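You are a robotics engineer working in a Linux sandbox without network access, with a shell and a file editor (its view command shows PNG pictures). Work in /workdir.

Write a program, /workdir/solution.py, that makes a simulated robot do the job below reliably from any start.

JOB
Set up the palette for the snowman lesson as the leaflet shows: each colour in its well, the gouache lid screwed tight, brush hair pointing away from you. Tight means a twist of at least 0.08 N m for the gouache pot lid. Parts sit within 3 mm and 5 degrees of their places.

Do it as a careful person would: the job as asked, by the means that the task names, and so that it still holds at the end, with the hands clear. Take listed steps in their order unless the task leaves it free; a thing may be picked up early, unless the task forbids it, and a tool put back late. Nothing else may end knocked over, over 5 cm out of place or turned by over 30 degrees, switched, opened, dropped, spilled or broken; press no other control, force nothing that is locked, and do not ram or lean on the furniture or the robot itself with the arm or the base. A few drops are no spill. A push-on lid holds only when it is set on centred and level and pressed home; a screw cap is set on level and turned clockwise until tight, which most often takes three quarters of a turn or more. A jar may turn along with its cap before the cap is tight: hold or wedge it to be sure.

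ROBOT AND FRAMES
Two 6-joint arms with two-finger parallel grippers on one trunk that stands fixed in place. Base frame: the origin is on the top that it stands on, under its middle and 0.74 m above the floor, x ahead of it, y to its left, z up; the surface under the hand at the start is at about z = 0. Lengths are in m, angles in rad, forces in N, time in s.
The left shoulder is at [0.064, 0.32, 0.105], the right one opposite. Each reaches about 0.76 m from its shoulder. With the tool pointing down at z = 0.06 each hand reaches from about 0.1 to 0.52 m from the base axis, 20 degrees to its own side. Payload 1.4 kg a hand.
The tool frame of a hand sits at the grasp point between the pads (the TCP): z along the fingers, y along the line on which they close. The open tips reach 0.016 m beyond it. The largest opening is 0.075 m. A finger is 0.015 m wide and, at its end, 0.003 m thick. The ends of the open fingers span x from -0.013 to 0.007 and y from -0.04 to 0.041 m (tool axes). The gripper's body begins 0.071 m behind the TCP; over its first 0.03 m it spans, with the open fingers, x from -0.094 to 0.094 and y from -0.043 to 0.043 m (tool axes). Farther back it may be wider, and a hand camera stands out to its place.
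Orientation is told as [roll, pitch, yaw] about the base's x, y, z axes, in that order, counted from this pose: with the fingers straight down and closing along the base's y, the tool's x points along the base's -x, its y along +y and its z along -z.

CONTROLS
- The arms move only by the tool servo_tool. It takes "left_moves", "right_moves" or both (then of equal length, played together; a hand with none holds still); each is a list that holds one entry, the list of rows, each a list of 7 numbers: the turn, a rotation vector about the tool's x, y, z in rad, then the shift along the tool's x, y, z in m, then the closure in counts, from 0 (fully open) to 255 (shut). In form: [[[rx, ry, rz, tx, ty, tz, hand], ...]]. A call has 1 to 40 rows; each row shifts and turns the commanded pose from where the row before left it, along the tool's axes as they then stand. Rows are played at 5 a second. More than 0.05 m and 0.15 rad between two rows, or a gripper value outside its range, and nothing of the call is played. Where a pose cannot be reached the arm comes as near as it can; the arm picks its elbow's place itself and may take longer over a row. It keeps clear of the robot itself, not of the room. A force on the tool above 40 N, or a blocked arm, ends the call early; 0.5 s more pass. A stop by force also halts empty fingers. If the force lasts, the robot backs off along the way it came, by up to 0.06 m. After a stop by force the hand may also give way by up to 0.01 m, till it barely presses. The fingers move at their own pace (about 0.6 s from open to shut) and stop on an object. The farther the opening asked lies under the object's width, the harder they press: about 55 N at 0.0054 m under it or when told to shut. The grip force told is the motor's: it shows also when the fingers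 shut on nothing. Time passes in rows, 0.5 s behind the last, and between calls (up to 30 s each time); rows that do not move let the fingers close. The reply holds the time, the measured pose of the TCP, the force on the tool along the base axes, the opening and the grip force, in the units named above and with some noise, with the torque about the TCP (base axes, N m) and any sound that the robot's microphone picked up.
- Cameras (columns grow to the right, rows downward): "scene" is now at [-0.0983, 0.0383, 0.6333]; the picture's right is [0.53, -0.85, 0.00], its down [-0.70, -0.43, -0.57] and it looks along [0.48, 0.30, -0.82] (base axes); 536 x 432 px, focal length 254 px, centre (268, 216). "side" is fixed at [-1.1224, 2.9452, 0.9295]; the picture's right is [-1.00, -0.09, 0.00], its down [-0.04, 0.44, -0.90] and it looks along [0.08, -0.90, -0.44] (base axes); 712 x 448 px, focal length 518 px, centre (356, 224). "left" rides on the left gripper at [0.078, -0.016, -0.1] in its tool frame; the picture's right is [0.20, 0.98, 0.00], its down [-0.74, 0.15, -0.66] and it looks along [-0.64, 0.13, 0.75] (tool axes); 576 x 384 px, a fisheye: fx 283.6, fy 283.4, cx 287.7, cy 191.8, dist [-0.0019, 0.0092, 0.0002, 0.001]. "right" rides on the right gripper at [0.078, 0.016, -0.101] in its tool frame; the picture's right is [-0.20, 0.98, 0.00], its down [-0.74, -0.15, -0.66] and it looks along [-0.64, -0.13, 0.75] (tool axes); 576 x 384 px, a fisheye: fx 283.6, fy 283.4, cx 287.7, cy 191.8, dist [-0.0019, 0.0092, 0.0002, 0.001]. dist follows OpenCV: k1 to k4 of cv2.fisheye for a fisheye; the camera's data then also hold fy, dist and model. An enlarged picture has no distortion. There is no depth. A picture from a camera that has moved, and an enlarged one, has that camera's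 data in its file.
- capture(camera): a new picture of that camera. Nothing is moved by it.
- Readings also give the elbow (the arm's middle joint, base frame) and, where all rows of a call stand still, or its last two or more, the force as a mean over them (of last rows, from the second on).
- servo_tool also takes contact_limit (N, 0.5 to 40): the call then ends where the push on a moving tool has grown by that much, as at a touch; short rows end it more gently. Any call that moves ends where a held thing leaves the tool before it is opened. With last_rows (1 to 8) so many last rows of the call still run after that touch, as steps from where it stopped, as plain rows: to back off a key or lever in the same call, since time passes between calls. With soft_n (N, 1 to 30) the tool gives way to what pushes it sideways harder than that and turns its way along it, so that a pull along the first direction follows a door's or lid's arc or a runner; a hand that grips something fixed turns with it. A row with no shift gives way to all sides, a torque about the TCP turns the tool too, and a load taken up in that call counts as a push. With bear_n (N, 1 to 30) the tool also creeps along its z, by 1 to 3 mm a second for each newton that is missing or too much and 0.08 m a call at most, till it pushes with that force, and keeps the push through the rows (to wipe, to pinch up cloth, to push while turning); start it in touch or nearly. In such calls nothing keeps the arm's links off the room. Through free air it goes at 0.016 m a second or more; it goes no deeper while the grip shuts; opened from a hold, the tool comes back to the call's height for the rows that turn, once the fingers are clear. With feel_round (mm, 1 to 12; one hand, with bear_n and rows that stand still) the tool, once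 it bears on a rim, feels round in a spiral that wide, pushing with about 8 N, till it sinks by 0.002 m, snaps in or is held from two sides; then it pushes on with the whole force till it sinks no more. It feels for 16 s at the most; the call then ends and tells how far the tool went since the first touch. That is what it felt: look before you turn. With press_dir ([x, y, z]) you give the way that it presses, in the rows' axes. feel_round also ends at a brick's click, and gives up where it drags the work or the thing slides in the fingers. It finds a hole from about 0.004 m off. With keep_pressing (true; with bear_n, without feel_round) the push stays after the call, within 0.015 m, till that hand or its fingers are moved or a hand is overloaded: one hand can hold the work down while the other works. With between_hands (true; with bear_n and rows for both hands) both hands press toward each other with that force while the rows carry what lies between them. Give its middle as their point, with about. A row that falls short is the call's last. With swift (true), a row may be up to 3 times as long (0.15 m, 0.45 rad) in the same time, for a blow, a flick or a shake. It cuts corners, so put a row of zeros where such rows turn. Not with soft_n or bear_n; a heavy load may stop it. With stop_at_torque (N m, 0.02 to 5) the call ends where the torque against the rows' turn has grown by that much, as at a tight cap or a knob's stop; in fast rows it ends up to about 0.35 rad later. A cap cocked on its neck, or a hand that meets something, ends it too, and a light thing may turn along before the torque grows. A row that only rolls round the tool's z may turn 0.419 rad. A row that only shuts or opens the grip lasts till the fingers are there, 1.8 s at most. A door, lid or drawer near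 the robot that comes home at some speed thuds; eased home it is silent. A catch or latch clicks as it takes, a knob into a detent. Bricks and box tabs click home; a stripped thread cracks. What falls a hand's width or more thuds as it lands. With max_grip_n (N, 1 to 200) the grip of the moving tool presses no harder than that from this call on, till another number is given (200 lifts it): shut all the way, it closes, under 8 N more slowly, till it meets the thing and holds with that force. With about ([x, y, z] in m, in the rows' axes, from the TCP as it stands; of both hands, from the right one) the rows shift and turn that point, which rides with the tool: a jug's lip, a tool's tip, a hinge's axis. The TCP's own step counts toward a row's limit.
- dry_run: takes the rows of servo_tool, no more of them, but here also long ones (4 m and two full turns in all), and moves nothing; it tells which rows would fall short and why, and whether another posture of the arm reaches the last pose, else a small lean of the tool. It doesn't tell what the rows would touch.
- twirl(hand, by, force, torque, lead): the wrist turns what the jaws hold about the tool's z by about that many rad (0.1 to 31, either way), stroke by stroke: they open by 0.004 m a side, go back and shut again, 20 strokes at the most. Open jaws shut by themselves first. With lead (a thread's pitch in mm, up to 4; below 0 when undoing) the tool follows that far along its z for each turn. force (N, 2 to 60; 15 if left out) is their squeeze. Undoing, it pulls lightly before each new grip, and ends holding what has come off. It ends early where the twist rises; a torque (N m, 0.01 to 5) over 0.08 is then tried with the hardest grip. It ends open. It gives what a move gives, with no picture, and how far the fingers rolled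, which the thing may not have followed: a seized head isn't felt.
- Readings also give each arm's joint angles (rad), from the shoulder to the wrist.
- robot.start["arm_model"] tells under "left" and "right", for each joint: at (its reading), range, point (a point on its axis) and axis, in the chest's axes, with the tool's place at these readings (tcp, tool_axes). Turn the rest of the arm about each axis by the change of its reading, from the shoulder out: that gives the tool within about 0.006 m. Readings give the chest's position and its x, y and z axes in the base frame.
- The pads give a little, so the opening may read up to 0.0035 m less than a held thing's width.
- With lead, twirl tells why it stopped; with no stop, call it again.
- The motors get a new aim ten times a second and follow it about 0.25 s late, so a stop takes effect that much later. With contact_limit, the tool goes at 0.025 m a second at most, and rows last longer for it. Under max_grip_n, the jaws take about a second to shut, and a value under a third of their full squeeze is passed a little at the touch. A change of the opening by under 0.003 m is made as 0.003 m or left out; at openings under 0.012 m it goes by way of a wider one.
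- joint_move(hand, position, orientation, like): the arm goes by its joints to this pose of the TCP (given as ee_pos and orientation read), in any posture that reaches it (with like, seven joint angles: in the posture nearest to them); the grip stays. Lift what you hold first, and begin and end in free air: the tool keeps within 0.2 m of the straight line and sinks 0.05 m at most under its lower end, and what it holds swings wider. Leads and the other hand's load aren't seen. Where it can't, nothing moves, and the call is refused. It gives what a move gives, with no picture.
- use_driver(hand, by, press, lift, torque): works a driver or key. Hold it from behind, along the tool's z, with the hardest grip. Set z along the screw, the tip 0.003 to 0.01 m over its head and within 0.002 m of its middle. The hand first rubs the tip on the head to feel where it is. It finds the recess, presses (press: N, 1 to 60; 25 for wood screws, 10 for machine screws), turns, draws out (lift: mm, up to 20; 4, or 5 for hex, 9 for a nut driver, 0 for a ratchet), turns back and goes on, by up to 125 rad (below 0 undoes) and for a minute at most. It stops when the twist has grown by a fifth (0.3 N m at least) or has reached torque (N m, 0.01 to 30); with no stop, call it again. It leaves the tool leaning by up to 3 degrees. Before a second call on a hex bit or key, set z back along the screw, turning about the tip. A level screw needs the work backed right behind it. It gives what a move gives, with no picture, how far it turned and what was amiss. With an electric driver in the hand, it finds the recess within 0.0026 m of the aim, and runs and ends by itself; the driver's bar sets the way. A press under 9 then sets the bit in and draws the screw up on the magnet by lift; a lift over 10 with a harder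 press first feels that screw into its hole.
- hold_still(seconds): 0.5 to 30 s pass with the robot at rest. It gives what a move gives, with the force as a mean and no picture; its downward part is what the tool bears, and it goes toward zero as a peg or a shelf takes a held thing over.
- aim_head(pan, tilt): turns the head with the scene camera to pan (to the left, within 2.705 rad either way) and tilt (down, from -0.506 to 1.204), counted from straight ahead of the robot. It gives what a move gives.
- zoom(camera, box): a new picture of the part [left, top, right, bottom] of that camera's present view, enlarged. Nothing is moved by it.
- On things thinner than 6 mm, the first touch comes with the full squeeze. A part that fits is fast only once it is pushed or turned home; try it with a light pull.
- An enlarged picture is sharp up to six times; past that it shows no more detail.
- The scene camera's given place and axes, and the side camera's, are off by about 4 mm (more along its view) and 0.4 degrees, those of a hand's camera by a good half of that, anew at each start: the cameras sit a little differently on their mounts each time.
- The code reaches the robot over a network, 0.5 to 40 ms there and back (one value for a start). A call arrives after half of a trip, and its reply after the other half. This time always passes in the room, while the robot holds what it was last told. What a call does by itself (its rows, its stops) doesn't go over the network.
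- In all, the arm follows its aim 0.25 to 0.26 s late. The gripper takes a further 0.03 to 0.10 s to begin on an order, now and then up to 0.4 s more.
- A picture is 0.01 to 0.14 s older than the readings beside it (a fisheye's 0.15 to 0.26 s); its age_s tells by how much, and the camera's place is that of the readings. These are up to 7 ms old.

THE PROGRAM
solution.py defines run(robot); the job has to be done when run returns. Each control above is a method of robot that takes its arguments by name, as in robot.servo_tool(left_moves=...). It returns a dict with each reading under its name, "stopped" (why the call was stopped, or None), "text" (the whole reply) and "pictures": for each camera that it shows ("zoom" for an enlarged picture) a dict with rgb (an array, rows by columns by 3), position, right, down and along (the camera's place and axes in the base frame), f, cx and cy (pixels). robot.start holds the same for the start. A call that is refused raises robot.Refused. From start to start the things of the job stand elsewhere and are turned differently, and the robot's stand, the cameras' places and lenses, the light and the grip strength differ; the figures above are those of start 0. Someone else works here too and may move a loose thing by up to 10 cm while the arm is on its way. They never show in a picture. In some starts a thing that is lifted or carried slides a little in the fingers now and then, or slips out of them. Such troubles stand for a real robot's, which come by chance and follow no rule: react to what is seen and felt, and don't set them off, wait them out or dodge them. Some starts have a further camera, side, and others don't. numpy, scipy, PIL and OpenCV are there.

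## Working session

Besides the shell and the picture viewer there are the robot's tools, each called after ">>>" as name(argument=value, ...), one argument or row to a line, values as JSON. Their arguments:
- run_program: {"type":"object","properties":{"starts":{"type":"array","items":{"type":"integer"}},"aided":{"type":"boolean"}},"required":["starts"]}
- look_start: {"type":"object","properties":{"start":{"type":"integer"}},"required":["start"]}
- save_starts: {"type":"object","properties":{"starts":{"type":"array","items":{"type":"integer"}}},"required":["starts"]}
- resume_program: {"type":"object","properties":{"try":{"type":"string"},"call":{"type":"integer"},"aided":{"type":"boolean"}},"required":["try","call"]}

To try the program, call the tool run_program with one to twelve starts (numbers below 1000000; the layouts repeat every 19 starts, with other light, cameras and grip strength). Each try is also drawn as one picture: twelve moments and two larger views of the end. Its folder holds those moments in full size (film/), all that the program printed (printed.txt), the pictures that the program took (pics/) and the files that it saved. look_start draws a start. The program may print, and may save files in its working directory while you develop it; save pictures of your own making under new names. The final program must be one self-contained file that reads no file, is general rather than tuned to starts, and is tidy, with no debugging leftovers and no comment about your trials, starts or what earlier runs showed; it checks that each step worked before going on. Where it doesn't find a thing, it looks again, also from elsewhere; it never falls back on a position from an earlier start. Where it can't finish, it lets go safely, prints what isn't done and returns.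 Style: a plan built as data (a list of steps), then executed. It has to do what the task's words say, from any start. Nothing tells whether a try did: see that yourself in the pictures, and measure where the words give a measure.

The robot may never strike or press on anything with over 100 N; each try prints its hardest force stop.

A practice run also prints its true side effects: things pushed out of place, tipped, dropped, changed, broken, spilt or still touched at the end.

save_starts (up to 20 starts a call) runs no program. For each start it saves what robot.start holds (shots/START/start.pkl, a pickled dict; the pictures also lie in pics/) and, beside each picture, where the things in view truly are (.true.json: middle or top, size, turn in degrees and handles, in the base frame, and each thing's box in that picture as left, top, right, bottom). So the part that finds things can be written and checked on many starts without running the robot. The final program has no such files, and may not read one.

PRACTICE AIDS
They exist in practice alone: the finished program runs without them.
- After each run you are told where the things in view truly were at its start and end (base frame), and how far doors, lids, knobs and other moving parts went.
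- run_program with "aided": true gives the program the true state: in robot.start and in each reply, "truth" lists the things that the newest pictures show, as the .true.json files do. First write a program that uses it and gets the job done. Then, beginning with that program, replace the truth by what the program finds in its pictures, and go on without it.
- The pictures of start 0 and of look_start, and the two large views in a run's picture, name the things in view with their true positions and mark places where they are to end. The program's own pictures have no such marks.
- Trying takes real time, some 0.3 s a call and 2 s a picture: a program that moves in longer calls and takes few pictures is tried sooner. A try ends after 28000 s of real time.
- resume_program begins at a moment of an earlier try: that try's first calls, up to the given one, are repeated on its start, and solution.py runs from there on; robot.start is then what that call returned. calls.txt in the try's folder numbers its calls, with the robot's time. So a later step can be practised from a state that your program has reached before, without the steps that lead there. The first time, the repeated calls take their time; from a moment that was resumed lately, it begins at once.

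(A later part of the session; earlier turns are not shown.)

```bash
cd /workdir && cat src/a_geometry.py src/b_vision.py
```

```text
"""Sets up the watercolour palette as the leaflet shows.

The head camera surveys the desk; the hand cameras then fit edge models of the
palette and of each part, which steers every grasp and every insertion.
Poses are 4 x 4 matrices in the base frame, lengths are in m, angles in rad.
"""
import contextlib
import copy
import functools
import itertools
from collections import namedtuple

import cv2
import numpy as np
from numpy.lib.stride_tricks import sliding_window_view
from numpy.linalg import inv, norm
from scipy.optimize import least_squares, linear_sum_assignment
from scipy.spatial.transform import Rotation

# ---------------------------------------------------------------- geometry

X, Y, Z = np.eye(3)
FINGERS_DOWN = np.diag([-1.0, 1.0, -1.0])
MM = 0.001
DEG = np.pi / 180


class Trouble(Exception):
    """A step did not work out."""


def rot(vector):
    return cv2.Rodrigues(np.asarray(vector, float))[0]


def rotvec(matrix):
    return Rotation.from_matrix(matrix[:3, :3]).as_rotvec()


def grid(*axes):
    return np.stack(np.meshgrid(*axes, indexing="ij"), -1).reshape(-1, len(axes))


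def pose(position=(0, 0, 0), matrix=np.eye(3)):
    result = np.eye(4)
    result[:3, :3], result[:3, 3] = matrix, position
    return result


def turned(vector):
    return pose(matrix=rot(vector))


def twist(six):
    return pose(six[:3], rot(six[3:]))


def untwist(frame):
    return np.r_[frame[:3, 3], rotvec(frame)]


def apply(frame, points):
    return np.asarray(points, float) @ frame[:3, :3].T + frame[:3, 3]


def raised(frame, height):
    return pose(height * Z) @ frame


def wrap(angle):
    return (angle + np.pi) % (2 * np.pi) - np.pi


def unit(vectors):
    return vectors / (norm(vectors, axis=-1, keepdims=True) + 1e-12)


def tilt_of(frame):
    return np.arccos(np.clip(frame[2, 2], -1, 1))


def yaw_of(frame):
    return np.arctan2(frame[1, 0] - frame[0, 1], frame[0, 0] + frame[1, 1])


def gap(first, second):
    """Distance and angle between two poses."""
    return norm(first[:3, 3] - second[:3, 3]), norm(rotvec(first[:3, :3].T @ second[:3, :3]))


def between(first, second, share):
    turn = rotvec(first[:3, :3].T @ second[:3, :3])
    return pose(first[:3, 3] + share * (second[:3, 3] - first[:3, 3]), first[:3, :3] @ rot(share * turn))


def rigid(columns):
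    left, _, right = np.linalg.svd(np.array(columns, float).T)
    return left @ right


# ------------------------------------------------------------------ pictures

BORDER = 120
UNSEEN = 80


def sample(image, pixels):
    flat = pixels.reshape(-1, pixels.shape[-2], 2).astype(np.float32)
    values = cv2.remap(image, flat[..., 0], flat[..., 1], cv2.INTER_LINEAR, borderMode=cv2.BORDER_REPLICATE)
    return values.reshape(pixels.shape[:-1] + image.shape[2:])


class View:
    """A picture with its camera; frame is the camera's pose."""

    def __init__(self, picture):
        self.rgb = picture["rgb"]
        self.image = cv2.GaussianBlur(self.rgb.astype(np.float32), (0, 0), 0.7)
        self.size = np.array(self.rgb.shape[1::-1])
        self.focal = np.array([picture["f"], picture.get("fy", picture["f"])])
        self.centre = np.array([picture["cx"], picture["cy"]])
        self.dist = np.array(picture["dist"]) if picture.get("model") == "fisheye" else None
        self.frame = pose(picture["position"], rigid([picture["right"], picture["down"], picture["along"]]))
        self.hidden = np.zeros(self.rgb.shape[:2], np.uint8)
        self.spread = {}
        self.white = None

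    def bend(self, angle):
        return np.polyval([*self.dist[::-1], 1], angle * angle)

    def pixels(self, local):
        if self.dist is None:
            return local[..., :2] / np.maximum(local[..., 2:], 1e-3) * self.focal + self.centre
        radius = norm(local[..., :2], axis=-1, keepdims=True) + 1e-12
        angle = np.minimum(np.arctan2(radius, local[..., 2:]), 1.6)
        return local[..., :2] * (angle * self.bend(angle) / radius) * self.focal + self.centre

    def project(self, points):
        return self.pixels(apply(inv(self.frame), points))

    def on_level(self, pixels, height):
        """Where the rays through these pixels meet a level plane."""
        flat = (np.asarray(pixels, float) - self.centre) / self.focal
        radius = norm(flat, axis=-1, keepdims=True) + 1e-12
        angle = np.arctan(radius) if self.dist is None else radius / self.bend(radius / self.bend(radius))
        rays = np.concatenate([flat / radius * np.sin(angle), np.cos(angle)], -1) @ self.frame[:3, :3].T
        return self.frame[:3, 3] + rays * (height - self.frame[2, 3]) / np.minimum(rays[..., 2:], -0.02)

    def shows(self, pixels):
        inside = ((pixels > 4) & (pixels < self.size - 5)).all(-1)
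        if self.dist is not None:
            inside &= norm((pixels - self.centre) / self.focal, axis=-1) < 1.0
        index = np.clip(pixels, 0, self.size - 1).astype(int)
        return inside & (self.hidden[index[..., 1], index[..., 0]] == 0)

    def scale(self, point):
        """Pixels for each metre at this point."""
        local = apply(inv(self.frame), point)
        return self.focal[0] / max(local[2] if self.dist is None else norm(local), 0.03)

    def box(self, point, radius, aspect):
        """The part of the picture round this point, for an enlargement."""
        half = np.minimum(radius * self.scale(point) * np.array([aspect, 1]), self.size / 2 - 1)
        middle = np.clip(self.project(point), half, self.size - 1 - half)
        return [int(value) for value in (*(middle - half), *(middle + half))]

    def outline(self, points):
        return cv2.convexHull(np.clip(self.project(points), -2000, 2000).astype(np.int32))

    def hide(self, points, rim=5):
        """Marks what lies behind the hull of these points as not seen."""
        hull = self.outline(points)
        cv2.fillConvexPoly(self.hidden, hull, 1)
        cv2.polylines(self.hidden, [hull], True, 1, rim)

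    def without(self, hulls):
        """The same picture with these hulls hidden as well."""
        view = copy.copy(self)
        view.hidden = self.hidden.copy()
        for points in hulls:
            if apply(inv(self.frame), points)[:, 2].min() > 0.01:
                view.hide(points)
        return view

    def edge_maps(self, reach):
        """Edge strength for 16 directions and then for 8 unsigned ones, spread over some pixels."""
        if reach not in self.spread:
            image = cv2.GaussianBlur(self.image, (0, 0), 0.7)
            level = image.mean(2, keepdims=True) + 30
            across, along = (cv2.Sobel(image, -1, *order, scale=0.25) / level for order in ((1, 0), (0, 1)))
            maps = np.zeros((24,) + image.shape[:2], np.float32)
            whole = norm(across, axis=2) ** 2 + norm(along, axis=2) ** 2 + 1e-6
            for k in range(8):
                slope = -across * np.float32(np.cos(k * np.pi / 8)) - along * np.float32(np.sin(k * np.pi / 8))
                power = norm(slope, axis=2) ** 2
                maps[16 + k] = np.clip(np.sqrt(power / 3) / 0.06 - 0.15, 0, 1) * (power / whole) ** 4
                falling = slope.sum(2) > 0
                maps[k], maps[k + 8] = maps[16 + k] * falling, maps[16 + k] * ~falling
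            disc = cv2.getStructuringElement(cv2.MORPH_ELLIPSE, (2 * reach + 1,) * 2)
            maps = np.stack([cv2.GaussianBlur(cv2.dilate(m, disc), (0, 0), 0.4 * reach)
                             for m in (255 * maps).astype(np.uint8)])
            maps[:, self.hidden > 0] = UNSEEN
            self.spread[reach] = np.pad(maps, ((0, 0), (BORDER, BORDER), (BORDER, BORDER)), constant_values=UNSEEN)
        return self.spread[reach]


# -------------------------------------------------------------- edge fitting
# An edge model is an array of samples, each of four vectors: the point, the
# edge's direction, the way to its darker side (zero if either side may be the
# darker one) and the normal of the face that it lies on (zero if always seen).

NOWHERE = np.zeros(3)
Fit = namedtuple("Fit", "frame score seen covariance")


def line(start, end, dark=NOWHERE, face=NOWHERE, step=2.5 * MM):
    start, end = np.array(start, float), np.array(end, float)
    count = max(2, int(norm(end - start) / step))
    shares = (np.arange(count)[:, None] + 0.5) / count
    return np.stack(np.broadcast_arrays(start + shares * (end - start), unit(end - start), dark, face), 1)


def rectangle(centre, first, second, outward, face=NOWHERE, corner=0.0, step=2.5 * MM):
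    """A rectangle with these half sides; outward is 1 if it is darker outside, -1 if inside."""
    sides = []
    for half, other in ((first, second), (-first, second), (second, first), (-second, first)):
        run = other - corner * unit(other)
        sides.append(line(centre + half - run, centre + half + run, outward * unit(half), face, step))
    return np.concatenate(sides)


def circle(centre, radius, outward, face=NOWHERE, count=36):
    angles = np.arange(count)[:, None] * 2 * np.pi / count
    spokes = np.cos(angles) * X + np.sin(angles) * Y
    return np.stack(np.broadcast_arrays(centre + radius * spokes, np.cross(Z, spokes), outward * spokes, face), 1)


def cylinder_sides(eye, radius, bottom, top, outward):
    """The outline of an upright cylinder's wall as seen from the eye, with its foot."""
    distance = norm(eye[:2])
    foot = circle(bottom * Z, radius, outward)
    foot[:, 3] = unit(foot[:, 0] * [1, 1, 0])
    parts = [foot]
    if distance > 1.05 * radius:
        for sign in (1, -1):
            spoke = rot(sign * np.arccos(radius / distance) * Z) @ (eye * [1, 1, 0] / distance)
            parts.append(line(radius * spoke + bottom * Z, radius * spoke + top * Z, outward * spoke))
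    return np.concatenate(parts)


def facing(edges, eye):
    slant = (unit(eye - edges[:, 0]) * edges[:, 3]).sum(1)
    return edges[(slant > 0.2) | ~edges[:, 3].any(1)]


def imaged(view, model, frame):
    """The samples that face the camera, their pixels and their image normals, which point to the dark side."""
    local = inv(view.frame) @ frame
    eye = -local[:3, 3] @ local[:3, :3]
    edges = facing(model(eye), eye)
    points = apply(local, edges[:, 0])
    pixels = view.pixels(points)
    run, dark = (view.pixels(points + 1e-4 * edges[:, k] @ local[:3, :3].T) - pixels for k in (1, 2))
    normals = unit(run)[:, ::-1] * [-1, 1]
    normals[(normals * dark).sum(1) < 0] *= -1
    pixels[points[:, 2] < 0.02] = -1e4
    return edges, pixels, normals


def find_edges(view, edges, pixels, normals, reach):
    """Each sample's offset along its normal to a clear edge nearby, and that edge's strength."""
    steps = np.arange(-reach - 1.5, reach + 1.6, 0.5)
    spots = pixels[:, None] + steps[:, None] * normals[:, None]
    sideways = normals[:, None, ::-1] * [-1, 1]
    profile = sum(sample(view.image, spots + k * sideways) for k in (-1.5, 0, 1.5)) / 3
    drop = profile[:, :-4] - profile[:, 4:]
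    strength = np.sqrt((drop ** 2).mean(2))
    allowed = (drop.sum(2) > 0) | ~edges[:, 2].any(1)[:, None]
    before, here, after = strength[:, :-2], strength[:, 1:-1], strength[:, 2:]
    contrast = here / (profile[:, 3:-3].mean(2) + 30)
    peaks = (here >= before) & (here > after) & allowed[:, 1:-1] & (contrast > 0.018)
    rating = peaks * np.sqrt(np.minimum(contrast, 0.15)) * np.exp(-0.5 * (steps[3:-3] / (0.6 * reach)) ** 2)
    best = np.arange(len(pixels)), rating.argmax(1)
    shift = 0.25 * (before[best] - after[best]) / np.minimum(before[best] - 2 * here[best] + after[best], -1e-9)
    found = rating[best] > 0
    return (steps[3:-3][best[1]] + shift) * found, contrast[best] * found


def refine(views, model, frame, prior, spread, reaches=(6, 4, 3, 2, 2)):
    """Moves the model onto the pictures' edges; spread is the prior's doubt along and about its own axes."""
    stiffness = 1 / np.asarray(spread) ** 2
    for reach in reaches:
        targets, seen = [], 0.0
        for view in views:
            edges, pixels, normals = imaged(view, model, frame)
            shown = view.shows(pixels)
            edges, pixels, normals = edges[shown], pixels[shown], normals[shown]
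            if len(edges) > 5:
                seen = max(seen, shown.mean())
                offsets, contrast = find_edges(view, edges, pixels, normals, reach)
                targets.append((view, edges[:, 0], pixels + offsets[:, None] * normals, normals, contrast))
        if not targets:
            return Fit(frame, 0.0, 0.0, np.diag(1 / stiffness))
        trust = np.minimum(np.concatenate([target[4] for target in targets]) / 0.06, 1)

        def misses(trial):
            return np.concatenate([((view.project(apply(trial, points)) - aims) * normals).sum(1)
                                   for view, points, aims, normals, _ in targets])

        miss = misses(frame)
        slopes = np.stack([(misses(frame @ twist(1e-5 * axis)) - miss) / 1e-5 for axis in np.eye(6)], 1)
        change, away = np.zeros(6), untwist(inv(prior) @ frame)
        for width in (0.6 * reach, 0.4 * reach, 0.3 * reach):
            weights = trust / (1 + ((miss + slopes @ change) / width) ** 2) ** 2 / (2 * width) ** 2
            information = slopes.T @ (slopes * weights[:, None]) + np.diag(stiffness)
            change = -np.linalg.solve(information, slopes.T @ (weights * miss) + stiffness * away)
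        frame = frame @ twist(change)
    agreement = trust * np.exp(-0.5 * (misses(frame) / 0.8) ** 2)
    return Fit(frame, agreement.mean(), seen, inv(information))


def scan(view, model, frames, radius, peaks=1):
    """Slides the model, in each of these poses, over the picture; gives scores and poses, the best first."""
    scale = view.scale(frames[0][:3, 3])
    reach = int(np.clip(round(1.2 * MM * scale), 2, 5))
    span = min(int(radius * scale / reach) + 1, (BORDER - 30) // reach)
    windows = sliding_window_view(view.edge_maps(reach), (2 * span * reach + 1,) * 2, (1, 2))[..., ::reach, ::reach]
    matches = []
    for frame in frames:
        edges, pixels, normals = imaged(view, model, frame)
        some = slice(None, None, 1 + len(edges) // 100)
        bins = np.round(np.arctan2(normals[some, 1], normals[some, 0]) * 8 / np.pi).astype(int) % 16
        bins = np.where(edges[some, 2].any(1), bins, 16 + bins % 8)
        corners = np.round(pixels[some]).astype(int) + BORDER - span * reach
        inside = ((corners >= 0) & (corners < windows.shape[2:0:-1])).all(1)
        if inside.sum() < 10:
            continue
        total = windows[bins[inside], corners[inside, 1], corners[inside, 0]].sum(0, dtype=np.float32)
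        scores = (total + UNSEEN * (~inside).sum()) / (255 * len(inside))
        for _ in range(peaks):
            row, column = np.unravel_index(scores.argmax(), scores.shape)
            pixel = view.project(frame[:3, 3]) + reach * (np.array([column, row]) - span)
            matches.append((scores[row, column], pose(view.on_level(pixel, frame[2, 3]), frame[:3, :3])))
            cv2.circle(scores, (int(column), int(row)), int(0.02 * scale / reach), 0, -1)
    return sorted(matches, key=lambda match: -match[0])
```

```bash
cd /workdir && cat src/c_shapes.py src/e_desk.py
```

```text
# -------------------------------------------------------------------- shapes
# The palette's frame lies in the middle of its top face, x away from the robot.
# A part's frame lies in the middle of its underside.

BOARD_TOP, PALETTE_TOP, WELL_DEPTH, POST_TOP = 0.009, 0.023, 0.009, 0.023
BRUSH_AXIS, POT_SHOULDER, POT_NECK = 0.02, 0.0305, 0.0139
PALETTE_HALF = np.array([0.1, 0.195])
PAN_WELLS = ([(x, 0.085) for x in (0.072, 0.024, -0.024, -0.072)]
             + [(x, y) for x in (0.072, -0.072) for y in (0.030, -0.014, -0.058, -0.102)])
DISH_WELL, POT_WELL, DIPPER_WELL = (0, -0.036), (-0.055, -0.157), (0.050, -0.157)
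SIDES = (X, Y, -X, -Y)

PALETTE_EDGES = np.concatenate(
    [rectangle(NOWHERE, PALETTE_HALF[0] * X, PALETTE_HALF[1] * Y, 1, step=5 * MM),
     rectangle(np.r_[DISH_WELL, 0], 0.0288 * X, 0.0758 * Y, -1, corner=2 * MM, step=4 * MM),
     rectangle(np.r_[POT_WELL, 0], 0.0188 * X, 0.0188 * Y, -1, corner=2 * MM, step=3 * MM),
     circle(np.r_[DIPPER_WELL, 0], 0.0258, -1, count=48)]
    + [rectangle(np.r_[well, 0], 0.0178 * X, 0.0178 * Y, -1, corner=2 * MM, step=3.5 * MM) for well in PAN_WELLS])


def palette_edges(eye):
    return PALETTE_EDGES


def near_sides(eye, half):
    return tuple(bool(eye @ side > abs(side[:2]) @ half) for side in SIDES)


def along(side, offset, height, length, dark, face=NOWHERE):
    """A level edge on one side of a box."""
    middle, run = offset * side + height * Z, length * np.cross(Z, side)
    return line(middle - run, middle + run, dark, face)


def label(side, offset, half_width, bottom, top):
    return rectangle(offset * side + (bottom + top) / 2 * Z, half_width * np.cross(Z, side), (top - bottom) / 2 * Z,
                     -1, side, 1 * MM)


@functools.lru_cache(None)
def pan_aspect(nears, open_side, underside):
    parts = []
    for side, near in zip(SIDES, nears):
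        if near:
            parts.append(label(side, 0.017, 0.0137, 0.0081, 0.0199))
        if near != underside:
            parts.append(along(side, 0.0161, 0, 0.013, side, side * near))
        if open_side:
            parts.append(along(side, 0.0157, 0.022, 0.013, -side))
        if near != open_side:
            parts.append(along(side, 0.017, 0.022, 0.013, NOWHERE))
    return np.concatenate(parts)


def pan_edges(eye):
    return pan_aspect(near_sides(eye, (0.016, 0.016)), bool(eye[2] - 0.022 > 0.15 * norm(eye)), bool(eye[2] < 0))


@functools.lru_cache(None)
def pot_aspect(nears):
    return np.concatenate([circle(0.0455 * Z, 0.0139, 0)]
                          + [label(side, 0.018, 0.0158, 0.002, 0.0252) if near else along(side, 0.0179, 0.0305, 0.015, side)
                             for side, near in zip(SIDES, nears)])


def pot_edges(eye):
    edges = np.concatenate([pot_aspect(near_sides(eye, (0.018, 0.018))), cylinder_sides(eye, 0.014, 0.036, 0.045, 0)[36:]])
    sight = eye - edges[:, 0]
    nearest = np.clip(-(edges[:, 0, :2] * sight[:, :2]).sum(1) / (sight[:, :2] ** 2).sum(1), 0, 1)
    passing = edges[:, 0] + nearest[:, None] * sight
    behind_neck = (norm(passing[:, :2], axis=1) < 0.0145) & (passing[:, 2] < 0.052) & (edges[:, 0, 2] < 0.032)
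    return edges[~behind_neck]


def lid_edges(eye):
    top, face = circle(LID_HEIGHT * Z, LID_RADIUS, -1, count=48), circle(LID_HEIGHT * Z, LID_RADIUS - 0.5 * MM, 0)
    towards = unit(eye * [1, 1, 0])
    return np.concatenate([cylinder_sides(eye, LID_RADIUS, 0, LID_HEIGHT, -1), top[top[:, 0] @ towards < 0.002],
                           face[face[:, 0] @ towards > 0.004]])


def dipper_edges(eye):
    return np.concatenate([circle(0.046 * Z, 0.0219, -1, count=48), circle(0.046 * Z, 0.025, 0, count=48),
                           cylinder_sides(eye, 0.0249, 0, 0.044, 0)])


@functools.lru_cache(None)
def dish_aspect(nears):
    parts = []
    for side, near, (offset, length) in zip(SIDES, nears, ((0.0748, 0.022), (0.028, 0.068)) * 2):
        parts += [along(side, offset, 0.021, length, side),
                  along(side, offset - 0.0025, 0.021, length, -side * (not near))]
        if near:
            parts.append(along(side, offset - 0.0014, 0, length, side, side))
    return np.concatenate(parts)


def dish_edges(eye):
    return dish_aspect(near_sides(eye, (0.075, 0.028)))


@functools.lru_cache(None)
def wash_brush_aspect(nears):
    end = 0.001 if nears[2] else 0.0085
    parts = [line([-0.0996, -0.005, end], [-0.0996, 0.005, end], step=1.2 * MM)]
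    parts += [line([x, -0.013, 0.009], [x, 0.013, 0.009], dark) for x, dark in ((0.0603, NOWHERE), (0.0703, -X))]
    for side, near in ((1, nears[1]), (-1, nears[3])):
        corners = np.array([[-0.097, 0.007], [0.006, 0.007], [0.036, 0.015], [0.06, 0.015]]) * [1, side]
        corners = np.c_[corners, [0.0005 if near else 0.0085] * 4]
        parts += [line(start, end, step=3 * MM) for start, end in zip(corners, corners[1:])]
    return np.concatenate(parts)


def wash_brush_edges(eye):
    return wash_brush_aspect(near_sides(eye, (0.1, 0.007)))


def round_brush_edges(eye):
    towards = unit((eye - 0.006 * Z) * [0, 1, 1])
    across = np.cross(X, towards)
    parts = []
    for side in (across, -across):
        for start, end in (((-0.095, 0.0031), (-0.074, 0.006)), ((-0.074, 0.006), (0.04, 0.006)),
                           ((0.07, 0.0055), (0.081, 0.0056)), ((0.085, 0.0048), (0.095, 0.0008))):
            parts.append(line(*(x * X + 0.006 * Z + radius * side for x, radius in (start, end)), step=3 * MM))
    for x, radius, dark in ((-0.095, 0.0031, NOWHERE), (0.04, 0.006, -X), (0.0685, 0.0052, X)):
        middle = x * X + 0.006 * Z + 0.9 * radius * towards * (-1 if x < 0 and eye[0] < x else 1)
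        parts.append(line(middle - 0.6 * radius * across, middle + 0.6 * radius * across, dark, step=0.8 * MM))
    return np.concatenate(parts)


# half: half length and half width. rounding: the corners' radius. period: the least turn after which it looks the
# same (0: any). pinch: where the pads take it. width: what lies between them. swatch: points that show its colour.
Kind = namedtuple("Kind", "edges half height rounding period pinch width swatch")
LID_RADIUS, LID_HEIGHT = 0.0172, 0.0135
SPOTS = grid(*[np.linspace(-0.009, 0.009, 5)] * 2, (0,))
PAN_RIM = rectangle(0.022 * Z, 0.0163 * X, 0.0163 * Y, 0, corner=3 * MM)[:, 0]
PAN = Kind(pan_edges, (0.017, 0.017), 0.022, 0.003, np.pi / 2, 0.0195 * Z, 0.034, SPOTS + 0.02 * Z)
POT = Kind(pot_edges, (0.018, 0.018), 0.046, 0.003, np.pi / 2, 0.024 * Z, 0.036, 0.8 * SPOTS + 0.046 * Z)
LID = Kind(lid_edges, (LID_RADIUS,) * 2, LID_HEIGHT, LID_RADIUS, 0, 0.011 * Z, 2 * LID_RADIUS, SPOTS + LID_HEIGHT * Z)
DIPPER = Kind(dipper_edges, (0.025, 0.025), 0.046, 0.025, 0, 0.036 * Z, 0.05, SPOTS + 0.046 * Z)
DISH = Kind(dish_edges, (0.075, 0.028), 0.021, 0.006, np.pi, 0.0195 * Z, 0.056, SPOTS + [-0.028, 0, 0.003])
WASH_BRUSH = Kind(wash_brush_edges, (0.1, 0.015), 0.009, 0.005, 2 * np.pi, np.array([-0.033, 0, 0.0075]), 0.014,
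                  SPOTS * [4, 0.3, 0] + 0.009 * Z)
ROUND_BRUSH = Kind(round_brush_edges, (0.096, 0.006), 0.012, 0.005, 2 * np.pi, np.array([-0.033, 0, 0.0085]), 0.012,
                   SPOTS * [4, 0.2, 0] + [-0.02, 0, 0.006])


def middle_of(kind, frame):
    return apply(frame, kind.height / 2 * Z)


# ------------------------------------------------------------------ the desk

Solid = namedtuple("Solid", "frame half rounding")
BOARD_HALF = np.array([0.17, 0.45])
BRUSH_RESTS = (-0.360, -0.420)
CUBE = grid(*[(-1, 1)] * 3)


def block(low, high, rounding=0.0):
    return Solid(pose(np.add(low, high) / 2), np.subtract(high, low) / 2, rounding)


def moved(frame, solid):
    return solid._replace(frame=frame @ solid.frame)


def post(centre, radius, height):
    return moved(pose(centre), block((-radius, -radius, 0), (radius, radius, height), radius))


PALETTE_SOLIDS = [block((*-PALETTE_HALF, -0.014), (*PALETTE_HALF, 0)),
                  *(block((x - 0.004, 0.119, 0), (x + 0.004, 0.191, POST_TOP)) for x in (-0.055, 0.051))]
FURNITURE = [
    block((-1, -1, -0.1), (1, 1, -PALETTE_TOP)),  # desk
    block((*-BOARD_HALF, -0.05), (*BOARD_HALF, BOARD_TOP - PALETTE_TOP)),  # board
    *(block((x - 0.004, -0.432, -0.02), (x + 0.004, -0.336, 0.01)) for x in (-0.055, 0.051)),  # brush rests
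    moved(pose((0.188, 0, -PALETTE_TOP), rot(24 * DEG * Y)), block((0, -0.215, 0), (0.03, 0.215, 0.31))),  # leaflet
    block((-0.07, 0.5, -0.05), (0.19, 0.7, 0.04), 0.06),  # rag
    block((0.39, -1, -0.1), (0.6, 1, 1)),  # walls
    block((-1.2, -1, -0.1), (1, -0.72, 1))]
MAST = [post(NOWHERE, 0.052, 0.012), post(NOWHERE, 0.042, 0.04), post(NOWHERE, 0.027, 0.7)]
ARM_BASE = [block((-0.036, -0.1, 0), (0.036, 0.1, 0.002)), post(NOWHERE, 0.045, 0.14)]
# The robot refuses to bring an arm into these, going by its readings.
MAST_GUARD = [post(NOWHERE, 0.056, 0.045), post(NOWHERE, 0.042, 0.7)]
BASE_GUARD = [block((-0.045, -0.109, 0), (0.045, 0.109, 0.066)), post(NOWHERE, 0.064, 0.15), post(NOWHERE, 0.02, 0.2)]


class Obstacles:
    def __init__(self, solids, guard=None):
        self.guard = guard
        inverses = np.array([inv(solid.frame) for solid in solids])
        self.turns, self.shifts = inverses[:, :3, :3].transpose(0, 2, 1), inverses[:, None, :3, 3]
        self.rounding = np.array([solid.rounding for solid in solids])[:, None]
        self.core = np.array([solid.half - solid.rounding * (X + Y) for solid in solids])[:, None]

    def distances(self, points):
        """From each solid to each point; below zero inside."""
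        x, y, z = np.moveaxis(np.abs(points @ self.turns + self.shifts) - self.core, 2, 0)
        side = np.hypot(np.maximum(x, 0), np.maximum(y, 0)) + np.minimum(np.maximum(x, y), 0) - self.rounding
        return np.hypot(np.maximum(side, 0), np.maximum(z, 0)) + np.minimum(np.maximum(side, z), 0)

    def clearance(self, points, room=0.0):
        return (self.distances(points) - room).min()


class Thing:
    """A part of the job. home is its place in the palette's frame, frame its last known pose.

    It meets the rim of its place at the height entry over home, and may be screwed down from home by sink."""

    def __init__(self, name, kind, colour, place, yaw=0.0, entry=WELL_DEPTH, sink=0.0):
        self.name, self.kind, self.colour = name, kind, np.array(colour) / 100
        self.home, self.entry, self.sink = pose(place, rot(yaw * Z)), entry, sink
        self.frame = self.hunch = None
        self.placed = False
        self.refuted, self.missed = [], []
        length, width = kind.half
        self.shapes = [block((-length, -width, 0), (length, width, POT_SHOULDER if kind is POT else kind.height),
                             kind.rounding)] + [post(NOWHERE, POT_NECK, kind.height)] * (kind is POT)
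        rim = grid(np.linspace(-length, length, 3 + int(length / 0.015)), (-width, 0, width), (0, kind.height))
        core = np.array([length - kind.rounding, width - kind.rounding, 1])
        self.skin = np.clip(rim, -core, core) + kind.rounding * unit(rim - np.clip(rim, -core, core))

    @property
    def middle(self):
        return middle_of(self.kind, self.frame)

    @property
    def hull(self):
        return apply(self.frame, self.skin)

    def solids(self):
        return [moved(self.frame, shape) for shape in self.shapes]


class Desk:
    """What is known of the workplace. The furniture is told from where the palette first stood."""

    def __init__(self, palette, things, arms):
        self.origin = self.palette = palette
        self.things, self.arms = things, arms
        self.blocked = []
        self.guard = Obstacles(MAST_GUARD + [moved(pose(arm.chain.base), solid) for arm in arms for solid in BASE_GUARD])

    def ground(self, point):
        """The height of what a thing would stand on at this point."""
        for frame, half, height in ((self.palette, PALETTE_HALF, PALETTE_TOP), (self.origin, BOARD_HALF, BOARD_TOP)):
            if (np.abs((point - frame[:3, 3]) @ frame[:3, :2]) < half).all():
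                return height
        return 0.0

    def on_rests(self, point):
        """Whether a brush with its middle at this point lies in the rests on the board."""
        x, y, _ = apply(inv(self.origin), point)
        return abs(x) < 0.03 and min(abs(y - rest) for rest in BRUSH_RESTS) < 0.014

    def covers(self, point, margin=0.0):
        """Whether a loose thing could lie at this point."""
        x, y, _ = apply(inv(self.origin), point)
        back = 0.185 if abs(y) < 0.21 - margin else 0.3
        return -0.46 - margin < x < back + margin and -0.6 - margin < y < 0.62 + margin

    def lying(self, *but):
        held = [arm.load for arm in self.arms]
        return [thing for thing in self.things if thing.frame is not None and thing not in held and thing not in but]

    def obstacles(self, arm, *but, other_arm=True):
        robot = list(MAST)
        for each in self.arms:
            robot += [moved(pose(each.chain.base), solid) for solid in ARM_BASE]
            if other_arm and each is not arm:
                robot += [post(point - radius * Z, radius, 2 * radius) for point, radius in each.balls()[2:]]
        return Obstacles([moved(self.origin, solid) for solid in FURNITURE]
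                         + [moved(self.palette, solid) for solid in PALETTE_SOLIDS]
                         + [moved(pose(arm.errors[8:]), solid) for solid in robot]
                         + [solid for thing in self.lying(*but) for solid in thing.solids()], self.guard)

    def hulls(self, view, before=None):
        """The hulls of all known things, or of those that may hide this one in the picture."""
        known = [thing for thing in self.things if thing.frame is not None and thing is not before]
        if before is not None:
            reach = norm(before.middle - view.frame[:3, 3])
            known = [thing for thing in known if norm(thing.middle - view.frame[:3, 3]) < reach]
        return [thing.hull for thing in known]

    def hide_robot(self, view):
        balls = [ball for arm in self.arms for ball in arm.balls()]
        balls += [(np.array([-0.2 * height, 0, height]), 0.03) for height in np.arange(0.03, 0.5, 0.03)]
        for point, radius in balls:
            if apply(inv(view.frame), point)[2] > 2 * radius:
                view.hide(point + radius * unit(grid(*[(-1, 0, 1)] * 3)))
```

```bash
cd /workdir && cat src/d_arm.py src/g_motion.py
```

```text
# ---------------------------------------------------------------------- arms

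JOINTS = [0, 1, 3, 4, 5, 6]
WIDEST = 0.075
FINGER_OUTLINE = MM * np.array([[-42.3, 0, -36], [-6.6, 0, 14.9], [6.5, 0, 14.8], [6.5, 2.6, 14.8],
                                [8.1, 6.4, -14.2], [8.3, 19, -45]])
FINGER_SECTIONS = MM * np.array([[15, -7, 7, 2.6], [-14, -27, 8, 6.4], [-45, -49, 9, 19], [-62, -88, 10, 24]])
ARM_DOUBT = np.r_[DEG * np.array([0.7, 0.7, 0.7, 4, 2.5, 3, 0.7, 0.7]), MM * np.array([6, 5, 1.5])]
REFERENCE = (0.34, 0, 0.13)
SCATTER = np.repeat([1.2 * MM, 0.4 * DEG], 3)


def finger_edges(opening):
    parts = []
    for side in (1, -1):
        corners = (FINGER_OUTLINE + opening / 2 * Y) * [1, side, 1]
        darks = (side * Y, side * Y - 0.3 * Z, -Z, -side * Y, -side * Y)
        for start, end, dark, step in zip(corners, corners[1:], darks, (2.5, 1.2, 1, 2, 2)):
            parts.append(line(start, end, dark, step=step * MM))
    edges = np.concatenate(parts)
    return lambda eye: edges


@functools.lru_cache(64)
def finger_points(opening, side):
    """Points on one finger; a section gives its level, its back, its front and its thickness."""
    levels = MM * np.array([15, 10, 5, 0, -7, -14, -25, -35, -45, -62])
    back, front, thick = (np.interp(-levels, -FINGER_SECTIONS[:, 0], FINGER_SECTIONS[:, k]) for k in (1, 2, 3))
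    return np.array([[x, side * (opening / 2 + y), level] for level, start, end, outer in zip(levels, back, front, thick)
                     for x in np.linspace(start, end, 4) for y in (0, outer)])


HAND_BODY = np.concatenate([grid(np.linspace(-0.094, 0.008, 5), (-0.044, 0, 0.044), (-0.071, -0.1, -0.13)),
                            grid((0.04, 0.065, 0.094), (-0.032, 0, 0.032), (-0.088, -0.13)),
                            grid((0.112,), (-0.032, 0, 0.032), (-0.105, -0.13))])


class Chain:
    """Forward and inverse kinematics of one arm."""

    def __init__(self, start, side):
        model = start["arm_model"][side]
        chest = pose(start["chest position"], rigid(start["chest axes"]))
        self.rest, self.limits = np.array(model["at"])[JOINTS], np.array(model["range"])[JOINTS]
        self.points = apply(chest, np.array(model["point"])[JOINTS])
        self.axes = unit(np.array(model["axis"])[JOINTS] @ chest[:3, :3].T)
        self.tool = chest @ pose(model["tcp"], rigid(model["tool_axes"]))
        self.base = self.points[0] * [1, 1, 0]
        self.heading = np.arctan2(-self.axes[1, 0], self.axes[1, 1])
        outward = rot(self.heading * Z) @ X
        wrist = self.points[5] + self.axes[5] * ((self.points[4] - self.points[5]) @ self.axes[5])
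        planar = [complex(point[2], (point - self.base) @ outward) for point in (*self.points[1:4], wrist)]
        self.shoulder, self.links = planar[0], np.diff(planar)
        self.wrist = apply(inv(self.tool), wrist)
        self.signs = np.sign([self.axes[0, 2], 1, 1, 1, self.axes[4] @ outward, self.axes[5] @ self.tool[:3, 2]])
        self.wrist_rest = self.wrist_angles(self.tool, self.heading)

    @staticmethod
    def wrist_angles(frame, heading):
        across, closing, along = (rot(-heading * Z) @ frame[:3, :3]).T
        pitch = np.arctan2(along[0], along[2])
        hinge = np.array([np.cos(pitch), 0, -np.sin(pitch)])
        return np.array([pitch, np.arcsin(np.clip(along[1], -1, 1)), np.arctan2(-hinge @ closing, hinge @ across)])

    def motions(self, joints):
        """How each link has moved from its rest pose."""
        turns = [rot(axis * change) for axis, change in zip(self.axes, joints - self.rest)]
        return list(itertools.accumulate((pose(point - turn @ point, turn) for point, turn in zip(self.points, turns)),
                                         np.matmul))

    def forward(self, joints):
        return self.motions(joints)[-1] @ self.tool

    def skeleton(self, joints):
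        """Shoulder, elbow, end of the forearm and wrist."""
        motions = self.motions(joints)
        return np.array([apply(motions[k], self.points[k]) for k in (1, 2, 3)]
                        + [apply(motions[-1] @ self.tool, self.wrist)])

    def inverse(self, frame):
        wrist = apply(frame, self.wrist) - self.base
        heading = np.arctan2(wrist[1], wrist[0])
        angles = self.wrist_angles(frame, heading)
        span = complex(wrist[2], norm(wrist[:2])) - abs(self.links[2]) * np.exp(1j * angles[0]) - self.shoulder
        upper, lower = np.abs(self.links[:2])
        cosine = (abs(span) ** 2 - upper ** 2 - lower ** 2) / (2 * upper * lower)
        if abs(cosine) > 1:
            return None
        bend = np.arccos(cosine)
        rise = np.angle(span) - np.arctan2(lower * np.sin(bend), upper + lower * cosine)
        angles -= self.wrist_rest
        pitches = [0, rise - np.angle(self.links[0]), rise + bend - np.angle(self.links[1]), angles[0]]
        joints = self.rest + self.signs * np.r_[heading - self.heading, np.diff(pitches), angles[1:]]
        middle = self.limits.mean(1)
        return middle + wrap(joints - middle)


class Arm:
    """One arm with its camera. It takes and gives true poses; the readings' errors are learned on the way."""

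    def __init__(self, robot, side):
        self.robot, self.side = robot, side
        self.sign = 1 if side == "left" else -1
        self.chain = Chain(robot.start, side)
        self.reference = self.chain.inverse(pose(self.chain.base + REFERENCE, FINGERS_DOWN))
        self.errors, self.footing = np.zeros(len(ARM_DOUBT)), np.eye(4)
        self.sightings = []
        self.closure = 0
        self.load = None
        self.hold = None
        self.mishaps = 0
        self.note(robot.start)
        self.aim = self.reading
        self.lens = View(robot.start["pictures"][side])
        self.stated_mount = inv(self.reading) @ self.lens.frame
        self.mount_error = np.eye(4)
        self.white = None

    def note(self, reply):
        turn = Rotation.from_euler("xyz", reply[self.side + "_orientation"]).as_matrix()
        self.reading = pose(reply[self.side + "_ee_pos"], turn @ FINGERS_DOWN)
        self.opening = reply[self.side + "_width"]
        self.reply = reply
        self.joints = self.chain.inverse(self.reading)
        if self.joints is None:
            self.joints = np.array(reply[self.side + "_joint angles"])[JOINTS]

    def footing_for(self, errors):
        """The errors are the joints' offsets, the base's tilt, and the tool's offset in the reference posture."""
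        tilt = turned([*errors[6:8], 0])
        tool = tilt @ self.chain.forward(self.reference + errors[:6])
        return pose(self.chain.base + REFERENCE + errors[8:] - tool[:3, 3]) @ tilt

    def forward(self, joints):
        return self.footing @ self.chain.forward(joints + self.errors[:6])

    def possible_tools(self):
        """The true poses that the tool may have while the wrist's offsets are not known."""
        for offsets in DEG * grid(range(-9, 10, 3), (-4, 0, 4), range(-6, 7, 3)):
            errors = np.r_[NOWHERE, offsets, np.zeros(5)]
            yield self.footing_for(errors) @ self.chain.forward(self.joints + errors[:6])

    @property
    def tool(self):
        return self.forward(self.joints)

    def solve(self, frame, margin=0.04):
        """The joint readings at which the tool truly has this pose, or None."""
        joints = self.chain.inverse(inv(self.footing) @ frame)
        if joints is None:
            return None
        joints = joints - self.errors[:6]
        low, high = self.chain.limits.T
        inside = (joints > low + margin) & (joints < high - margin)
        return joints if inside.all() and joints[2] > 6 * margin else None

    def learn(self, seen, covariance, palette):
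        """Fits the errors to all poses in which the hand has seen the palette."""
        lever = np.zeros((6, 6))
        lever[:3, :3] = lever[3:, 3:] = seen[:3, :3]
        lever[:3, 3:] = np.cross(seen[:3, 3], seen[:3, :3].T).T
        doubt = lever @ covariance @ lever.T + np.diag(np.repeat([1 * MM, 0.3 * DEG], 3) ** 2)
        self.sightings.append((self.joints, palette @ inv(seen), np.linalg.cholesky(inv(doubt)).T))

        def misses(errors):
            footing = self.footing_for(errors)
            return np.concatenate([errors / ARM_DOUBT]
                                  + [weight @ untwist(inv(footing @ self.chain.forward(joints + errors[:6])) @ tool)
                                     for joints, tool, weight in self.sightings])

        self.errors = least_squares(misses, self.errors, x_scale=ARM_DOUBT, loss="soft_l1", f_scale=2, max_nfev=8).x
        self.footing = self.footing_for(self.errors)

    def rows(self, path):
        aims = [self.aim] + [self.chain.forward(joints) for joints in path]
        steps = [untwist(inv(first) @ second) for first, second in zip(aims, aims[1:])]
        return [[*map(float, step[3:]), *map(float, step[:3]), self.closure] for step in steps]

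    def play(self, rows, **options):
        """Plays rows; gives why they ended early, or None."""
        for first in range(0, len(rows), 40):
            batch = rows[first:first + 40]
            self.note(self.robot.servo_tool(**{self.side + "_moves": [batch]}, **options))
            reason = self.reply["stopped"] or ("out of reach" if "out of reach" in self.reply["text"] else None)
            if reason:
                self.aim = self.reading
                return reason
            for row in batch:
                self.aim = self.aim @ twist(np.r_[row[3:6], row[:3]])
        return None

    def still(self, count):
        return [[0] * 6 + [self.closure]] * count

    def paced(self, path, speed):
        """Cuts a path of joint angles into rows that speed up and slow down gently."""
        start = self.chain.inverse(self.aim)
        path = np.array([self.joints if start is None else start] + list(path))
        frames = [self.chain.forward(joints) for joints in path]
        lengths = [max(shift / 0.042, turn / 0.125, np.abs(change).max() / 0.2) + 1e-6
                   for (shift, turn), change in zip(map(gap, frames, frames[1:]), np.diff(path, axis=0))]
        marks = np.r_[0, np.cumsum(lengths)] / speed
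        for count in itertools.count(1):
            pace = np.minimum(0.4 * np.minimum(np.arange(count), np.arange(count)[::-1]) + 0.4, 1)
            if pace.sum() >= marks[-1]:
                stops = np.cumsum(pace) * marks[-1] / pace.sum()
                return self.rows(np.stack([np.interp(stops, marks, column) for column in path.T], 1))

    def follow(self, path, speed=1.0, **options):
        """Goes along a path. A steady lag is allowed for from then on; the scatter of single moves is averaged."""
        reason = self.play(self.paced(path, speed) + self.still(1), **options)
        lag = untwist(inv(self.aim) @ self.reading)
        self.aim = self.aim @ twist(lag - 0.65 * np.clip(lag, -SCATTER, SCATTER))
        return reason

    def straight(self, *frames, start=None):
        """Joint angles along straight lines through these poses, or None."""
        path = []
        for first, second in zip((self.tool if start is None else start,) + frames, frames):
            shift, turn = gap(first, second)
            count = 1 + int(max(shift / 0.012, turn / 0.08))
            path += [self.solve(between(first, second, (k + 1) / count), 0.005) for k in range(count)]
        return None if any(joints is None for joints in path) else path

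    def slide(self, *frames, speed=0.5, **options):
        path = self.straight(*frames)
        if path is None:
            raise Trouble("the %s arm does not reach there" % self.side)
        return self.follow(path, speed, **options)

    def open_to(self, opening):
        self.closure = int(round(255 * np.clip(1 - opening / WIDEST, 0, 1)))

    def body(self, joints, opening):
        """Points on the fingers, the hand and the arm, as read and as they truly lie, and the room that each needs."""
        fingers = np.concatenate([finger_points(opening, side) for side in (1, -1)])
        hand, bones = np.concatenate([fingers, HAND_BODY]), self.chain.skeleton(joints)
        links = np.concatenate([np.linspace(bones[1], bones[2], 7), np.linspace(bones[2], bones[3], 3)])
        read = np.concatenate([apply(self.chain.forward(joints), hand), links])
        true = np.concatenate([apply(self.forward(joints), hand), links + self.errors[8:]])
        room = np.r_[np.interp(-fingers[:, 2], (0, 0.06), (0, 0.004)), [0.008] * len(HAND_BODY), [0.055] * len(links)]
        return read, true, room

    def balls(self):
        """The arm as it stands, roughly, as centres and radii."""
        bones = self.chain.skeleton(self.joints)
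        chain = np.concatenate([[self.chain.base + 0.04 * Z], np.linspace(bones[0], bones[1], 7),
                                np.linspace(bones[1], bones[2], 7)[1:], bones[3:]])
        hand = apply(self.tool, [[-0.044, 0, -0.1], [-0.044, 0, -0.06], [0, 0, -0.015], [0.08, 0, -0.11]])
        return list(zip([*chain, *hand], [0.035] * 7 + [0.05] * 8 + [0.06, 0.07, 0.04, 0.035]))

    def mounted(self, picture):
        view = View(picture)
        view.frame = self.tool @ self.mount_error @ inv(self.reading) @ view.frame
        view.white = self.white
        return view

    def look(self, target=None, radius=None):
        """A picture in which the hand itself counts as not seen."""
        view = self.picture(target, radius)
        for side in (1, -1):
            view.hide(apply(self.tool, finger_points(self.opening, side)))
        view.hide(apply(self.tool, grid((-0.094, 0.012), (-0.06, 0.06), (-0.062, -0.08))))
        return view

    def picture(self, target=None, radius=None):
        """A picture from the hand's camera; enlarged round the target, if there is one."""
        if target is not None:
            self.lens.frame = self.tool @ self.mount_error @ self.stated_mount
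            return self.mounted(self.robot.zoom(camera=self.side, box=self.lens.box(target, radius, 1))["pictures"]["zoom"])
        return self.mounted(self.robot.capture(camera=self.side)["pictures"][self.side])

    def find_fingers(self):
        """Finds how the camera sits on its mount from where it sees the open fingers."""
        views, model = [self.picture(), self.picture(self.tool[:3, 3], 0.055)], finger_edges(self.opening)
        doubt = [3 * MM] * 3 + [0.25 * DEG] * 3
        starts = [refine(views[:1], model, self.tool @ pose(shift * self.stated_mount[:3, 2]), self.tool, doubt,
                         (12, 8, 5, 3, 2)) for shift in (-4 * MM, 0, 4 * MM)]
        fit = refine(views, model, max(starts, key=lambda fit: fit.score).frame, self.tool, doubt, (4, 3, 2, 2))
        if fit.score > 0.5:
            self.mount_error = inv(fit.frame) @ self.tool @ self.mount_error
        return fit.score > 0.5


# ------------------------------------------------------------ motion planning

def polar(arm, heading, radius, height, lean):
    """A tool pose told from the arm's base; the heading counts outward, away from the other arm."""
    turn = rot(arm.sign * heading * Z)
    return pose(arm.chain.base + radius * turn @ X + height * Z, turn @ rot(-lean * Y) @ FINGERS_DOWN)


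def room_at(arm, joints, opening, obstacles, loaded=False):
    """How much room the arm has in this posture. The guard's bounds are generous, so they count for less."""
    read, points, room = arm.body(joints, opening)
    from_guard = 3.5 * MM + 0.4 * obstacles.guard.clearance(read, room)
    if loaded:
        skin = apply(arm.forward(joints) @ arm.hold, arm.load.skin)
        points, room = np.concatenate([points, skin]), np.r_[room, np.zeros(len(skin))]
    return min(from_guard, obstacles.clearance(points, room))


def route(desk, arm, start, goal):
    """A low, free path of joint angles from the start to the goal, or None."""
    obstacles = desk.obstacles(arm)
    opening = arm.opening if arm.load else max(arm.opening, WIDEST * (1 - arm.closure / 255))

    def room(joints):
        return room_at(arm, joints, opening, obstacles, arm.load is not None)

    first, last = arm.forward(start), arm.forward(goal)
    needed = min(0.009, room(start) - 1 * MM, room(goal) - 1 * MM)
    shares = np.linspace(0, 1, 5 + int(np.abs((goal - start) * [30, 20, 20, 12, 12, 9]).max()))[1:-1]
    plain = [start + share * (goal - start) for share in shares]

    def detour(lift, retreat, lead):
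        for share in shares:
            bump = min(1, share / lead, (1 - share) / lead)
            progress = share if lead > 0.2 else np.clip((share - lead) / (1 - 2 * lead), 0, 1)
            frame = arm.forward(start + progress * (goal - start))
            frame[:3, 3] -= bump * retreat * unit((frame[:3, 3] - arm.chain.base) * [1, 1, 0])
            frame[2, 3] = first[2, 3] + progress * (last[2, 3] - first[2, 3]) + bump * lift
            yield arm.solve(frame, 0.005)

    ways = sorted(itertools.product((0, 0.015, 0.035, 0.06), (0, 0.03, 0.08, 0.16, -0.06, -0.13), (0.25, 0.15)),
                  key=lambda way: 2 * way[0] + abs(way[1]) - way[2] / 10)
    for candidate in itertools.chain([detour(*ways[0]), plain], itertools.starmap(detour, ways[1:])):
        path = [start]
        for joints in candidate:
            if joints is None or np.abs(joints - path[-1]).max() > 0.8 or room(joints) < needed:
                break
            path.append(joints)
        else:
            return path[1:] + [goal]
    return None


def way_to(desk, arm, goal):
    """A route from where the arm is, if need be by way of a high posture; or None."""
    path = route(desk, arm, arm.joints, goal)
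    for share, radius, lean in grid((0.5, 0, 1), (0.28, 0.38), (0.3, 0.6)):
        if path is not None:
            break
        heading = -(arm.joints + share * (goal - arm.joints))[0]
        stop = arm.solve(polar(arm, heading, radius, 0.16, lean))
        if stop is not None and room_at(arm, stop, WIDEST, desk.obstacles(arm), arm.load is not None) > 0.015:
            legs = route(desk, arm, arm.joints, stop), route(desk, arm, stop, goal)
            path = None if None in legs else legs[0] + legs[1]
    return path
```

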